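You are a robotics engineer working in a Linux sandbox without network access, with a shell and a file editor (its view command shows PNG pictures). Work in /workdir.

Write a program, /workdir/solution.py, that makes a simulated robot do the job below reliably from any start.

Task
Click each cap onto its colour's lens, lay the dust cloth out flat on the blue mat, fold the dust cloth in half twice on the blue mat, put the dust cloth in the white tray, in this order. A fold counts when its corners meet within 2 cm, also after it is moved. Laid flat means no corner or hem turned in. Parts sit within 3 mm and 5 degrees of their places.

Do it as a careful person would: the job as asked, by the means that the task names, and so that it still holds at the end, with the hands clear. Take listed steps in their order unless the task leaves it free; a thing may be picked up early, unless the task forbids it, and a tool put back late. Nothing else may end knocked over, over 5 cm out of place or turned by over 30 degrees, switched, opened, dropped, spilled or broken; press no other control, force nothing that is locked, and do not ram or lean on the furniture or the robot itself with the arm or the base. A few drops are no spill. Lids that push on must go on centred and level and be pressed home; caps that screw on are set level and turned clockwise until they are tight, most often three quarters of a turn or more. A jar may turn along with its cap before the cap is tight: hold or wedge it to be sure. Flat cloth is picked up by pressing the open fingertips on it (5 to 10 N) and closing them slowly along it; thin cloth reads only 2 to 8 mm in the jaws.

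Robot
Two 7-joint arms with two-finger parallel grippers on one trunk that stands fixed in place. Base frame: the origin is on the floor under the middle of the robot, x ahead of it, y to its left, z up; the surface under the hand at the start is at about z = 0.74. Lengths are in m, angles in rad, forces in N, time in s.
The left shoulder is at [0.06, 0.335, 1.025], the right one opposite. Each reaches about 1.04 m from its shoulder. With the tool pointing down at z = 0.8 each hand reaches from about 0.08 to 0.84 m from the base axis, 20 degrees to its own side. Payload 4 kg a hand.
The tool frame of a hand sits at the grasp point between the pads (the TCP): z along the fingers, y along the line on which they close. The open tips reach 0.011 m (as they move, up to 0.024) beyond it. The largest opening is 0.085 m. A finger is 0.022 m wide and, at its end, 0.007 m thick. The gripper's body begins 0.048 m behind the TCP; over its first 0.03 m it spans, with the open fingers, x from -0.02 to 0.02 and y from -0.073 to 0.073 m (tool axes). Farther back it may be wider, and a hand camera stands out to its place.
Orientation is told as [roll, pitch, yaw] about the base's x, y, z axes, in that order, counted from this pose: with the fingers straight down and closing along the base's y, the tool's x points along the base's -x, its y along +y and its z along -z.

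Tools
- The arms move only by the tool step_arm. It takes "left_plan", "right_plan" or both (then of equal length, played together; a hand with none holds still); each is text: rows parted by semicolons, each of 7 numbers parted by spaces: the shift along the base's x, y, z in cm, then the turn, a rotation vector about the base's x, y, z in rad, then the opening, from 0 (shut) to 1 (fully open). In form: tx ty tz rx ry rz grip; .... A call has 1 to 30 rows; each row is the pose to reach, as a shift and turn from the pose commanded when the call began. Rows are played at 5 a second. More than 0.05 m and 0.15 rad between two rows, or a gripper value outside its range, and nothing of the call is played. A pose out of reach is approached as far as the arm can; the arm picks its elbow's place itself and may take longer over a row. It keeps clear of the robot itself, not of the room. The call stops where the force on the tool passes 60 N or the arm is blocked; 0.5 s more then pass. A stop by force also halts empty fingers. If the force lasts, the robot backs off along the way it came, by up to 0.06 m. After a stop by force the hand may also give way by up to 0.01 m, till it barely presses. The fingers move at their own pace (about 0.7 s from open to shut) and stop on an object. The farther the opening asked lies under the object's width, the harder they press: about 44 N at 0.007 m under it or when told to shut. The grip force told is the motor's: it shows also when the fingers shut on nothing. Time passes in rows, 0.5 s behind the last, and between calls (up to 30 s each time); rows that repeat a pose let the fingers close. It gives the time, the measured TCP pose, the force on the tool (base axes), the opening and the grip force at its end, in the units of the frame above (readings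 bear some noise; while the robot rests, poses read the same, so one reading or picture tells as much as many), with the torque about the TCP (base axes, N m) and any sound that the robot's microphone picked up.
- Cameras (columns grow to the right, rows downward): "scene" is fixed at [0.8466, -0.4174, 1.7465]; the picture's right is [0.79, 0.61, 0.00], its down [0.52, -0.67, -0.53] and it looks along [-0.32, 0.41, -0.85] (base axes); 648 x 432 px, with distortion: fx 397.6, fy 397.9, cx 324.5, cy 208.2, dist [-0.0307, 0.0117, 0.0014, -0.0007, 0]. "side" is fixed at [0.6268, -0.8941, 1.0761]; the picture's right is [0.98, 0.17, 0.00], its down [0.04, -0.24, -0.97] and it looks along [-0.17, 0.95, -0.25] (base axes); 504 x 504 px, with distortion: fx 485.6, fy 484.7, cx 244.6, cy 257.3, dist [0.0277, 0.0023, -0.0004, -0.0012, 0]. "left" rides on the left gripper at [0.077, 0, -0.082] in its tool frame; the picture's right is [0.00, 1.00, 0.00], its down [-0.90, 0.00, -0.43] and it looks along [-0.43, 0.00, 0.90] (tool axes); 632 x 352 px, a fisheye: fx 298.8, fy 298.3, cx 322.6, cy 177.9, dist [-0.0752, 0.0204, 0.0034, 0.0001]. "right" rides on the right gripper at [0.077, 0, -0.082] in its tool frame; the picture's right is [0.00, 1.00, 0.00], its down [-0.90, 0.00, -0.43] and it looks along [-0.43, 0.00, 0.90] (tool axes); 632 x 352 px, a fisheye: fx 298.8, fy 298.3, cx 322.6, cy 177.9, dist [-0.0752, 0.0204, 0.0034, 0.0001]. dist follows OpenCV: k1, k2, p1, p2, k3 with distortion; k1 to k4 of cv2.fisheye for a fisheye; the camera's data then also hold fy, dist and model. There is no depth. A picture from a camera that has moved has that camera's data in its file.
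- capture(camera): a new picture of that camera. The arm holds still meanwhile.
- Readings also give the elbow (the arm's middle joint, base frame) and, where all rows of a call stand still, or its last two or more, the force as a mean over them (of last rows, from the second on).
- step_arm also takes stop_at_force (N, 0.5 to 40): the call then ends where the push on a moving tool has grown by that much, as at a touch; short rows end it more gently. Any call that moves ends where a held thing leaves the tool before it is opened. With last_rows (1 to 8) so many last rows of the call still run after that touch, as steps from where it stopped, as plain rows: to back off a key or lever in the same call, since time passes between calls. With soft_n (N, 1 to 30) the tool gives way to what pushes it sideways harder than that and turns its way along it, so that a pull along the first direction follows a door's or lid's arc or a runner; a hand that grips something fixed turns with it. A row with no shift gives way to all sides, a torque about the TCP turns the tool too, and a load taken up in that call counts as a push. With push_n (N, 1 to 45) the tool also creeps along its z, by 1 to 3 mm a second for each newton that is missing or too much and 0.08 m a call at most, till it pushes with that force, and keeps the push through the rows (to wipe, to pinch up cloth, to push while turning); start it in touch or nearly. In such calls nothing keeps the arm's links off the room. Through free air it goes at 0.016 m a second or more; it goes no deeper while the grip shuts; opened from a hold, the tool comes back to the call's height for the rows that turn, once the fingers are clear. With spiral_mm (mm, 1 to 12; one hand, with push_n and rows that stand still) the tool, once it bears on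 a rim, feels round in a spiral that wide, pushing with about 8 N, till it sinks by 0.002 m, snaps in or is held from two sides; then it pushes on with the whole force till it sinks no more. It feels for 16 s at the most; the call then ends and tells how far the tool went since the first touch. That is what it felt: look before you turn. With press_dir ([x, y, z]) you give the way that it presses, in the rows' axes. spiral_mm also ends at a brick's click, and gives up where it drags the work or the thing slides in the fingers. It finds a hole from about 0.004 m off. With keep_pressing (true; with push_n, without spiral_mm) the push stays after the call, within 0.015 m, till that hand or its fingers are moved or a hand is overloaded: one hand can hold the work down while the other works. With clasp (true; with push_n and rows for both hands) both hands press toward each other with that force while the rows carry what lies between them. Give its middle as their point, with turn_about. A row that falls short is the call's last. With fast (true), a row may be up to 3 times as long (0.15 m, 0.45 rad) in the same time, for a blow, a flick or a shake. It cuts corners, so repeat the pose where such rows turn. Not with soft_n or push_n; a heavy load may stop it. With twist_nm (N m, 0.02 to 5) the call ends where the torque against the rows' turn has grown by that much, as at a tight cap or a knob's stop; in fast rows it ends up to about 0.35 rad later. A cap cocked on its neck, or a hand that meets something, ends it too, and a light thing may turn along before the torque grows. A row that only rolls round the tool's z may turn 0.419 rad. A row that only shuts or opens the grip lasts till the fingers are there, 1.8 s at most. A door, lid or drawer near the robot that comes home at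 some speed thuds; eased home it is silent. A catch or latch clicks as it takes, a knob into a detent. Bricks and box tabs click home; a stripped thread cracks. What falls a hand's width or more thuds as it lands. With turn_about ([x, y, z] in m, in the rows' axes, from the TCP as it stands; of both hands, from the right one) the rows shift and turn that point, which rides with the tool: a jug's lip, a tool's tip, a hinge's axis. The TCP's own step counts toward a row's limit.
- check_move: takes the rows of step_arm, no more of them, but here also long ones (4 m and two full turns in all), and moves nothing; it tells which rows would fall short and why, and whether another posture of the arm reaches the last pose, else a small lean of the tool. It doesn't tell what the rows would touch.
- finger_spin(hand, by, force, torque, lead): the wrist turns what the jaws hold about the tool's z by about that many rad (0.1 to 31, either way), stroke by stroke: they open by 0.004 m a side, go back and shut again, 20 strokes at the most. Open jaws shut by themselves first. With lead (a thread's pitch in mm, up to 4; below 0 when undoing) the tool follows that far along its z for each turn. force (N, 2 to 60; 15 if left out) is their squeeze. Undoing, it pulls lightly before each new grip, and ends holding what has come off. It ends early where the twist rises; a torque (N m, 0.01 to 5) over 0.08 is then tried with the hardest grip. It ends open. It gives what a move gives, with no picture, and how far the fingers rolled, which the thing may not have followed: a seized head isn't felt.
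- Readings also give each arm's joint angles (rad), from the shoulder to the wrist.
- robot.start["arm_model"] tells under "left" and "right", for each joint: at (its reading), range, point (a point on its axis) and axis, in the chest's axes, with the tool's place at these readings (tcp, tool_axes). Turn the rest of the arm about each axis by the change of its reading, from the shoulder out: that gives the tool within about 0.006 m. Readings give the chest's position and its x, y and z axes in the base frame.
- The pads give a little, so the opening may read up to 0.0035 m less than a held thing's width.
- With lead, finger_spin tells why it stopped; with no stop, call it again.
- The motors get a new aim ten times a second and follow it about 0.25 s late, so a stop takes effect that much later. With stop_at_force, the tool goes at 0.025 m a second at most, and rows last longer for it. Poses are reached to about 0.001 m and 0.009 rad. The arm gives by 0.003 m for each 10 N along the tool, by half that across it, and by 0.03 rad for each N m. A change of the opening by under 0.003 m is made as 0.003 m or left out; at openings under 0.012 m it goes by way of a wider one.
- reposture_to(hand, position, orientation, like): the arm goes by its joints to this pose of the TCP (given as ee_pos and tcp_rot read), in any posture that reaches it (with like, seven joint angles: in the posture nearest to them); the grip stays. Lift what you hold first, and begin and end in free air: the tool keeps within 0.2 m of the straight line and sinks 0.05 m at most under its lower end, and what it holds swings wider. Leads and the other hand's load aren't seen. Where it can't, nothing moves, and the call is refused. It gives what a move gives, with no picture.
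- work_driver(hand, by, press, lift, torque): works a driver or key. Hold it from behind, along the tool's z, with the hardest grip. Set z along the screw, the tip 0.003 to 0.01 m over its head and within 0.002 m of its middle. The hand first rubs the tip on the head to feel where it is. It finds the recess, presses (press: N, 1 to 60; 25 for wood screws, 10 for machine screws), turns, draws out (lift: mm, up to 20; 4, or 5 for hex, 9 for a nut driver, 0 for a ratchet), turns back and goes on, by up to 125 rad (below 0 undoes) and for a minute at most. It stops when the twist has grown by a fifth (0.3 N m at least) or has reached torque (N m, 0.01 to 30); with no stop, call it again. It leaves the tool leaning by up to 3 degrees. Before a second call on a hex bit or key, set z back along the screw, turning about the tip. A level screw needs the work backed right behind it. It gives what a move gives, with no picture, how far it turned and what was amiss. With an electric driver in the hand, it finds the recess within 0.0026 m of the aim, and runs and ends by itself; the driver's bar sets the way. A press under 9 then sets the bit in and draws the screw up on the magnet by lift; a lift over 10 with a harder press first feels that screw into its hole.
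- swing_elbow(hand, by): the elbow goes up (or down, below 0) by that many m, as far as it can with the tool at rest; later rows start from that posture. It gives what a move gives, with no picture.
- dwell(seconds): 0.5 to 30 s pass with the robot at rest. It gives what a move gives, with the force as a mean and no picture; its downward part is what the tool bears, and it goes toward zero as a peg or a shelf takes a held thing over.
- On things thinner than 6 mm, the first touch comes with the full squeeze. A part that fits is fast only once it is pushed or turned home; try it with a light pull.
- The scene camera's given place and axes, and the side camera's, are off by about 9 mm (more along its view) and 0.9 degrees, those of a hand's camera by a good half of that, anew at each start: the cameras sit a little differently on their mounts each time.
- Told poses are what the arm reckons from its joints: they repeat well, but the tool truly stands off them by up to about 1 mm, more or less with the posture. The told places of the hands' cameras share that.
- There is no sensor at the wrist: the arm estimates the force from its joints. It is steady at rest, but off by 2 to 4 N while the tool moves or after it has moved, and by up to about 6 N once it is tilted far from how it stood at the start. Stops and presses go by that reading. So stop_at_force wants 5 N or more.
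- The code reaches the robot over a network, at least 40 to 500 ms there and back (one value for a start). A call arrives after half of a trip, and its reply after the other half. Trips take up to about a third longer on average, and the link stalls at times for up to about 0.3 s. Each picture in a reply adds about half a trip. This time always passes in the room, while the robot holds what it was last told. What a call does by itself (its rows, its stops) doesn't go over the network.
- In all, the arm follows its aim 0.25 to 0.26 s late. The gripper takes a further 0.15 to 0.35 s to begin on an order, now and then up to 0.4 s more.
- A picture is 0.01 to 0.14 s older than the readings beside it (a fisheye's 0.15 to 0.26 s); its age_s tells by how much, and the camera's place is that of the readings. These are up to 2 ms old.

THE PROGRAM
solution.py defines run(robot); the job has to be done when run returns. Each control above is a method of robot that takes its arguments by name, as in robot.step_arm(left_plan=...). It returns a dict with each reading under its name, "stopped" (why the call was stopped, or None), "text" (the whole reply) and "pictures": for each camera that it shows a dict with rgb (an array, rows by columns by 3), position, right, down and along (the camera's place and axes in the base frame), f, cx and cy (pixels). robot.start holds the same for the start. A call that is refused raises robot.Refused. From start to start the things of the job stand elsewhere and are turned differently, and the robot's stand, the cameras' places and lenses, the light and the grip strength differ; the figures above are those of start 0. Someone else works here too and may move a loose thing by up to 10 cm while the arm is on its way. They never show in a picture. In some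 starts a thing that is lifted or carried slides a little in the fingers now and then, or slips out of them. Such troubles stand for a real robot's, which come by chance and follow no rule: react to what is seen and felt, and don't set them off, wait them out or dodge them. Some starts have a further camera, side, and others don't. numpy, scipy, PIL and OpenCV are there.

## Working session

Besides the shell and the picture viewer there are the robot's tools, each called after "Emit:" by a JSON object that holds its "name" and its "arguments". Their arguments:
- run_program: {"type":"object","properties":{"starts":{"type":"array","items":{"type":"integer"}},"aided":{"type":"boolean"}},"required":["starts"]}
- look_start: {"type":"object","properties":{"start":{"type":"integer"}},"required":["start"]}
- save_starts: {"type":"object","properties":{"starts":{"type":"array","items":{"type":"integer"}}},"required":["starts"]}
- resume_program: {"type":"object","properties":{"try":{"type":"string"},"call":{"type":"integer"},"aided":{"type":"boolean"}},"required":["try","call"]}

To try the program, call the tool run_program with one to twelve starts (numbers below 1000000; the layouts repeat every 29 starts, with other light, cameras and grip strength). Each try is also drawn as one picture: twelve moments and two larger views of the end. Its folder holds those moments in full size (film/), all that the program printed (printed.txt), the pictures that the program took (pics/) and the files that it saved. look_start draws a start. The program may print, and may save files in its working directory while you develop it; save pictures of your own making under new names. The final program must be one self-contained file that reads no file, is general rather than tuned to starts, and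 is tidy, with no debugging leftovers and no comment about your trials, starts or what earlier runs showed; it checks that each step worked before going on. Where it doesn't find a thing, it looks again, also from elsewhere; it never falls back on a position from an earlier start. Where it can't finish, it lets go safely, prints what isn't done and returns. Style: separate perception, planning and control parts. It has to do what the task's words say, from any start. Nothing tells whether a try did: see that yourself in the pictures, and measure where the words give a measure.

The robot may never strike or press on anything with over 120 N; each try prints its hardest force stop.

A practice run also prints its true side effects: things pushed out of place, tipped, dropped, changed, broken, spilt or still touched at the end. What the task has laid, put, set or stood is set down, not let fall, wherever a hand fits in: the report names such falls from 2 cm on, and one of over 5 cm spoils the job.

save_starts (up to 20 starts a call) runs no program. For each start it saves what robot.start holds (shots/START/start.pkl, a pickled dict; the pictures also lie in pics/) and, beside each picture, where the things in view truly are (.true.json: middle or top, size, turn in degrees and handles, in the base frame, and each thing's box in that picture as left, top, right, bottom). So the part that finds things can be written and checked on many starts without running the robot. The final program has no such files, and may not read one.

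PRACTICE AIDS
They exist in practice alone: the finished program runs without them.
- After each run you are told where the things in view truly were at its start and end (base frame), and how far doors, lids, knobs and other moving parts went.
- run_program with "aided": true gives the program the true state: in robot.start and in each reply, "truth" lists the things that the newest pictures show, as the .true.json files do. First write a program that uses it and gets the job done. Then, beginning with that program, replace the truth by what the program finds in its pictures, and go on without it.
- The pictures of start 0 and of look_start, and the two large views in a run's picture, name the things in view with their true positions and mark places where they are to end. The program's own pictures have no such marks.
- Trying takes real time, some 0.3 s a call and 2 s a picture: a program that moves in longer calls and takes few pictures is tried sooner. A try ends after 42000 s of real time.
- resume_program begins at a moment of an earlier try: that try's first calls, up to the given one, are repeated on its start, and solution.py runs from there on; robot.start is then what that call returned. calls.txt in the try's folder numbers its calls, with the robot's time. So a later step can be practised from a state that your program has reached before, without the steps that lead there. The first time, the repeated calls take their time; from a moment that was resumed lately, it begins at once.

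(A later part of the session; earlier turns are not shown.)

```bash
cd /workdir && cat src/10_see.py src/12_table.py src/18_tray.py; cat dev/lg.sh; ls dev exp runs | head -200 | tr '\n' ' '
```

```text
# ---------------------------------------------------------------------------
# Perception: cameras
# ---------------------------------------------------------------------------

# Hue range in degrees, least saturation, least brightness, and the RGB weights that bring it out.
PAINTS = {
    "purple": (250, 310, 0.16, 0.2, (0, -1, 1)),
    "red": (340, 372, 0.25, 0.25, (1, -1.3, 0.3)),
    "yellow": (43, 72, 0.36, 0.4, (0, 1, -1)),
    "green": (100, 170, 0.18, 0.15, (-1, 1, 0)),
    "blue": (205, 235, 0.44, 0.3, (-1, 0, 1)),
    "mat": (195, 245, 0.14, 0.15, (-1, 0, 1)),
    "table": (26, 100, 0.03, 0.42, (1, 0, -1)),
    "cloth": (-10, 48, 0.46, 0.2, (1, -0.2, -0.8)),
    "warm": (-25, 62, 0.18, 0.2, (1, -0.2, -0.8)),
}
CAP_COLOURS = ("purple", "red", "yellow", "green", "blue")


class View:
    """A picture and its camera, whose told place is corrected by a mount (shift and turn)."""

    def __init__(self, picture, mount):
        self.rgb = picture["rgb"]  # DEV
        self.smooth = cv2.GaussianBlur(np.float32(picture["rgb"]) / 255, (0, 0), 0.6)
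        self.hsv = cv2.cvtColor(self.smooth, cv2.COLOR_RGB2HSV)
        self.mount = mount
        self.told_place = np.array(picture["position"], float)
        self.told_axes = Rotation.from_matrix(np.array([picture[k] for k in ("right", "down", "along")]).T).as_matrix()
        self.focal = np.array([picture["f"], picture.get("fy", picture["f"])])
        self.middle = np.array([picture["cx"], picture["cy"]])
        self.matrix = np.array([[self.focal[0], 0, self.middle[0]], [0, self.focal[1], self.middle[1]], [0, 0, 1]])
        self.fisheye = picture.get("model") == "fisheye"
        self.dist = np.array(picture.get("dist", [0] * 5), float)
        value = self.hsv[..., 2]
        self.brightness = value / np.percentile(np.append(value[self.paint("table")], 0.6), 60)

    def frame(self, mount=None):
        mount = self.mount if mount is None else mount
        return self.told_place + self.told_axes @ mount[:3], self.told_axes @ turn(mount[3:])

    def bearings(self, pixels):
        """Unit rays through pixels, in the camera's own axes."""
        undistort = cv2.fisheye.undistortPoints if self.fisheye else cv2.undistortPoints
        flat = undistort(np.asarray(pixels, float).reshape(-1, 1, 2), self.matrix, self.dist).reshape(-1, 2)
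        rays = np.column_stack([flat, np.ones(len(flat))])
        return rays / np.linalg.norm(rays, axis=1, keepdims=True)

    def on_level(self, bearings, z, mount=None):
        """Where rays meet the level z."""
        place, axes = self.frame(mount)
        rays = bearings @ axes.T
        return place[:2] + rays[:, :2] * ((z - place[2]) / np.minimum(rays[:, 2:], -0.02))

    def project(self, points):
        place, axes = self.frame()
        x, y, z = np.moveaxis((np.asarray(points, float) - place) @ axes, -1, 0)
        k = self.dist
        if self.fisheye:
            radius = np.maximum(np.hypot(x, y), 1e-9)
            angle = np.minimum(np.arctan2(radius, z), 1.5)
            scale = angle * np.polyval([*k[::-1], 1], angle ** 2) / radius
            x, y = x * scale, y * scale
        else:
            x, y = x / np.maximum(z, 1e-3), y / np.maximum(z, 1e-3)
            r2 = x * x + y * y
            scale = np.polyval([k[4], k[1], k[0], 1], r2)
            x, y = (x * scale + 2 * k[2] * x * y + k[3] * (r2 + 2 * x * x),
                    y * scale + 2 * k[3] * x * y + k[2] * (r2 + 2 * y * y))
        return np.stack([x, y], -1) * self.focal + self.middle

    def paint(self, name):
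        """The pixels of a named colour."""
        low, high, saturation, brightness, _ = PAINTS[name]
        hue = (self.hsv[..., 0] - low) % 360
        return (hue <= high - low) & (self.hsv[..., 1] >= saturation) & (self.hsv[..., 2] >= brightness)

    def edges(self, name):
        """The edges of a named colour, to a fraction of a pixel."""
        return edges(self.smooth @ np.float32(PAINTS[name][4]))


def edges(level, contrast=0.08):
    """Where an image passes the middle between its highs and lows nearby."""
    window = np.ones((7, 7), np.uint8)
    high, low = cv2.dilate(level, window), cv2.erode(level, window)
    level = level - (high + low) / 2
    found = []
    for step in ((0, 1), (1, 0)):
        ahead = np.roll(level, np.negative(step), (0, 1))
        crossing = (level * ahead < 0) & (high - low > contrast) & (np.abs(level - ahead) > 0.1 * (high - low))
        rows, columns = np.nonzero(crossing[:-1, :-1])
        share = level[rows, columns] / (level[rows, columns] - ahead[rows, columns])
        found.append(np.column_stack([columns + share * step[1], rows + share * step[0]]))
    return np.vstack(found)


class Chart:
    """A square grid over a part of the table: rows along x, columns along y."""

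    def __init__(self, low, high, cell):
        self.low, self.cell = np.array(low, float), cell
        self.xy = np.stack(np.meshgrid(*(np.arange(a, b, cell) for a, b in zip(low, high)), indexing="ij"), -1)

    def draw(self, view, image, z):
        """An image of a view as it would look from straight above, were all of it at the level z."""
        pixels = view.project(np.dstack([self.xy, np.full(self.xy.shape[:2], z)])).astype(np.float32)
        return cv2.remap(image.astype(np.float32), pixels[..., 0], pixels[..., 1], cv2.INTER_LINEAR)

    def place(self, cells):
        return self.low + self.cell * np.asarray(cells, float)

    def read(self, image, xy):
        cells = np.moveaxis((np.asarray(xy, float) - self.low) / self.cell, -1, 0)
        return ndimage.map_coordinates(image.astype(np.float32), cells.reshape(2, -1), order=1).reshape(cells.shape[1:])


def grown(mask, pixels):
    size = 2 * abs(pixels) + 1
    change = cv2.dilate if pixels > 0 else cv2.erode
    return change(mask.astype(np.uint8), cv2.getStructuringElement(cv2.MORPH_ELLIPSE, (size, size))) > 0


def patches(mask, least=1):
    """The connected parts of a mask, the largest first."""
    count, labels, stats, _ = cv2.connectedComponentsWithStats(mask.astype(np.uint8))
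    sizes = stats[1:, cv2.CC_STAT_AREA]
    return [labels == k + 1 for k in np.argsort(-sizes) if sizes[k] >= least]


def within(mask, pixels):
    columns, rows = np.round(pixels).astype(int).T
    return mask[rows.clip(0, mask.shape[0] - 1), columns.clip(0, mask.shape[1] - 1)]


# ---------------------------------------------------------------------------
# Perception: the mat and the cameras' mounts
# ---------------------------------------------------------------------------

class Rectangle(namedtuple("Rectangle", "x y yaw length width")):
    @property
    def middle(self):
        return np.array([self.x, self.y])

    @property
    def axes(self):
        return np.array([heading(self.yaw), heading(self.yaw + np.pi / 2)])

    @property
    def corners(self):
        signs = np.array([[-1, -1], [1, -1], [1, 1], [-1, 1]])
        return self.middle + (signs * [self.length / 2, self.width / 2]) @ self.axes

    def outside(self, xy):
        """How far points lie outside it; below 0 inside."""
        return (np.abs((xy - self.middle) @ self.axes.T) - [self.length / 2, self.width / 2]).max(-1)

    @classmethod
    def around(cls, xy):
        """The smallest one round some points, with its length along the side nearest to x."""
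        middle, size, degrees = cv2.minAreaRect(np.float32(xy) * 1000)
        quarters = round(degrees / 90)
        length, width = size[::-1] if quarters % 2 else size
        return cls(middle[0] / 1000, middle[1] / 1000, np.radians(degrees - 90 * quarters), length / 1000, width / 1000)


def rough_mat(views):
    """The largest area of the mat's colour that the views show on the table."""
    chart = Chart((0.3, -0.9), (1.1, 0.9), 0.005)
    seen = np.max([chart.draw(view, grown(view.paint("mat"), -1), MAT_Z) for view in views], 0) > 0.5
    found = patches(grown(grown(seen, -3), 3), 2000)
    if not found:
        raise Trouble("the blue mat is not in sight")
    return Rectangle.around(chart.xy[found[0]])


def mat_border(view, mat):
    """Rays to where the mat meets the bare table."""
    pixels = view.edges("mat")
    beside_table = grown(grown(view.paint("table"), -1), 4) & ~grown(grown(view.paint("cloth"), -1), 5)
    pixels = pixels[within(grown(grown(view.paint("mat"), -2), 5) & beside_table, pixels)]
    rays = view.bearings(pixels)
    xy = view.on_level(rays, MAT_Z)
    place = view.frame()[0]
    steep = np.linalg.norm(xy - place[:2], axis=1) < 1.4 * (place[2] - MAT_Z)
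    return rays[steep & (np.abs(mat.outside(xy)) < 0.04)][::2]


def calibrate(views, mat, doubt=0.01):
    """Fits one camera's mount so that all its views agree on a mat, known to within some doubt; gives the mat."""
    borders = [mat_border(view, mat) for view in views]

    def errors(guess):
        mount, shape = guess[:6], Rectangle(*guess[6:])
        gaps = [np.minimum(*(shape.outside(view.on_level(rays, z, mount)) for z in (TABLE_Z, MAT_Z)))
                for view, rays in zip(views, borders)]
        return np.concatenate(gaps)

    spread = [0.005, 0.005, 0.008] + [0.009] * 3 + [doubt * share for share in (1, 1, 2, 1.5, 1.5)]
    guess = fit(errors, [0] * 6 + list(mat), spread, narrowing(0.02, 0.001))
    views[0].mount[:] = guess[:6]
    DEBUG.update(cal=np.median(np.abs(errors(guess))), n=[len(b) for b in borders])  # DEV
    return Rectangle(*guess[6:])



def table_front(views, mat):
    """The x of the table's front edge: where the colour next changes on the way from the mat to the robot."""
    front = mat.x - mat.length / 2
    chart = Chart((front - 0.07, mat.y - mat.width / 2), (front - 0.003, mat.y + mat.width / 2), 0.001)
    change = 0
    for view in views:
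        place = view.frame()[0]
        if abs(place[0] - front) < place[2] - TABLE_Z:
            seen = chart.draw(view, view.smooth, TABLE_Z)
            on_table = (chart.draw(view, view.paint("table"), TABLE_Z)[-5:] > 0.99).all(0) & seen.any(2).all(0)
            steps = np.linalg.norm(ndimage.gaussian_filter1d(seen, 1, axis=0, order=1), axis=2)
            change = change + np.minimum(steps[:, on_table], 0.02).sum(1)
    DEBUG["front"] = change  # DEV
    return chart.low[0] + chart.cell * np.argmax(change[:-4]) if np.max(change) > 1 else None


# ---------------------------------------------------------------------------
# Perception: the tray
# ---------------------------------------------------------------------------

TRAY_SIZE = (0.265, 0.215)
TRAY_FLOOR_Z = 0.744
TRAY_RIM_Z = 0.77


def whiteness(view, mat):
    """How much less yellow than the table round the mat each pixel is; 0 for what is dark, blue or orange."""
    red, green, blue = cv2.split(view.smooth + 0.01)
    tint = np.log(2 * blue / (red + green))
    chart = Chart(mat.middle - 0.3, mat.middle + 0.3, 0.004)
    strip = (np.abs(mat.outside(chart.xy) - 0.009) < 0.004) & (chart.draw(view, view.paint("table"), TABLE_Z) > 0.99)
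    if strip.sum() < 20:
        return np.zeros_like(tint)
    tint -= np.median(chart.draw(view, tint, TABLE_Z)[strip])
    return tint.clip(0) * (tint < 0.5) * (view.brightness > 0.55)


def find_tray(view, mat):
    """The white box beside the mat, and the share of its outline that the view confirms."""
    white = whiteness(view, mat)
    chart = Chart(mat.middle + [-0.28, 0.1], mat.middle + [0.28, 0.75], 0.004)
    seen = (chart.draw(view, white, TRAY_RIM_Z) > 0.1) & (mat.outside(chart.xy) > 0)
    found = patches(grown(grown(seen, -3), 3), 0.3 * np.prod(TRAY_SIZE) / chart.cell ** 2)
    if not found:
        return None, 0
    rough = Rectangle.around(chart.xy[found[0]])
    pixels = edges(np.minimum(white, 0.25), 0.09)
    pixels = pixels[within(grown(view.paint("table") & (white < 0.06), 3), pixels)]
    rays = view.bearings(pixels)
    rays = rays[np.abs(rough.outside(view.on_level(rays, TRAY_RIM_Z))) < 0.05]
    levels = [view.on_level(rays, z) for z in np.linspace(TABLE_Z, TRAY_RIM_Z, 4)]

    def errors(guess):
        return np.min([Rectangle(*guess).outside(xy) for xy in levels], 0)

    tray = Rectangle(*fit(errors, [*rough[:3], *TRAY_SIZE], [0.03, 0.03, 0.1, 0.001, 0.001], narrowing(0.03, 0.002)))
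    confirmed = levels[-1][np.abs(errors(tray)) < 0.004] - tray.middle
    sectors = np.bincount((np.arctan2(*confirmed.T) % (2 * np.pi) * 12 / np.pi).astype(int), minlength=24)
    return tray, np.mean(sectors >= 4)
#!/bin/bash
# lg.sh run [grep-v pattern]
for d in /workdir/runs/$1_start*; do echo "== ${d##*start}"; grep -v "${2:-^$}" $d/log.txt | cut -c1-${3:-200}; done
dev: base0.py cam.py colors.py ik.py last.py layouts.py lg.sh lib.py masks.py orth.py ov.py pick.py strip.py t_b2.py t_bot.py t_bundle.py t_c.py t_cal.py t_cor.py t_flat.py t_hover.py t_lens.py t_mat.py t_plan.py t_res.py t_res2.py t_scene.py t_sp.py t_tray.py t_tray0.py t_w.py zoom.py  exp: a1.py a2.py c1.py c2.py c3.py counter f2.py g1.py g2.py g3.py g4.py g5.py g6.py g7.py g8.py k1.py p2.py p3.py p4.py p5.py p6.py pt.py r1.py r2.py r3.py r4.py r5.py s1.py s2.py s3.py t1.py t2.py t3.py  runs: 003_start0 004_start0 005_start0 006_start0 007_start0 008_start0 009_start0 010_start0 011_start0 012_start0 013_start0 014_start0 015_start0 016_start0 017_start0 018_start0 019_start0 020_start0 021_start0 022_start0 023_start0 024_start0 025_start0 026_start0 027_start0 028_start0 029_start0 030_start0 031_start0 032_start0 033_start0 034_start0 035_start0 036_start0 037_start0 038_start0 039_start0 040_start0 040_start1 040_start10 040_start11 040_start2 040_start3 040_start4 040_start5 040_start6 040_start7 040_start8 040_start9 041_start0 041_start1 041_start10 041_start11 041_start14 041_start16 041_start2 041_start3 041_start30 041_start5 041_start7 041_start8 042_start0 043_start0 044_start0 045_start1 045_start11 045_start16 045_start7 046_start1 046_start11 046_start16 047_start0 047_start10 047_start12 047_start14 047_start18 047_start20 047_start25 047_start3 047_start7 048_start0 048_start12 048_start14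 048_start18 048_start20 048_start25 048_start3 048_start7 049_start0 049_start1 049_start12 049_start14 049_start18 049_start20 049_start25 049_start3 049_start7 049_start9 050_start0 050_start1 050_start12 050_start14 050_start20 050_start3 050_start7 050_start9 051_start3 052_start3 053_start3 054_start3 055_start3 056_start3 057_start3 058_start3 059_start3 060_start3 061_start3 062_start3 063_start3 064_start3 065_start3 066_start3 067_start3 068_start3 069_start3 070_start3 071_start3 072_start0 072_start10 072_start11 
```

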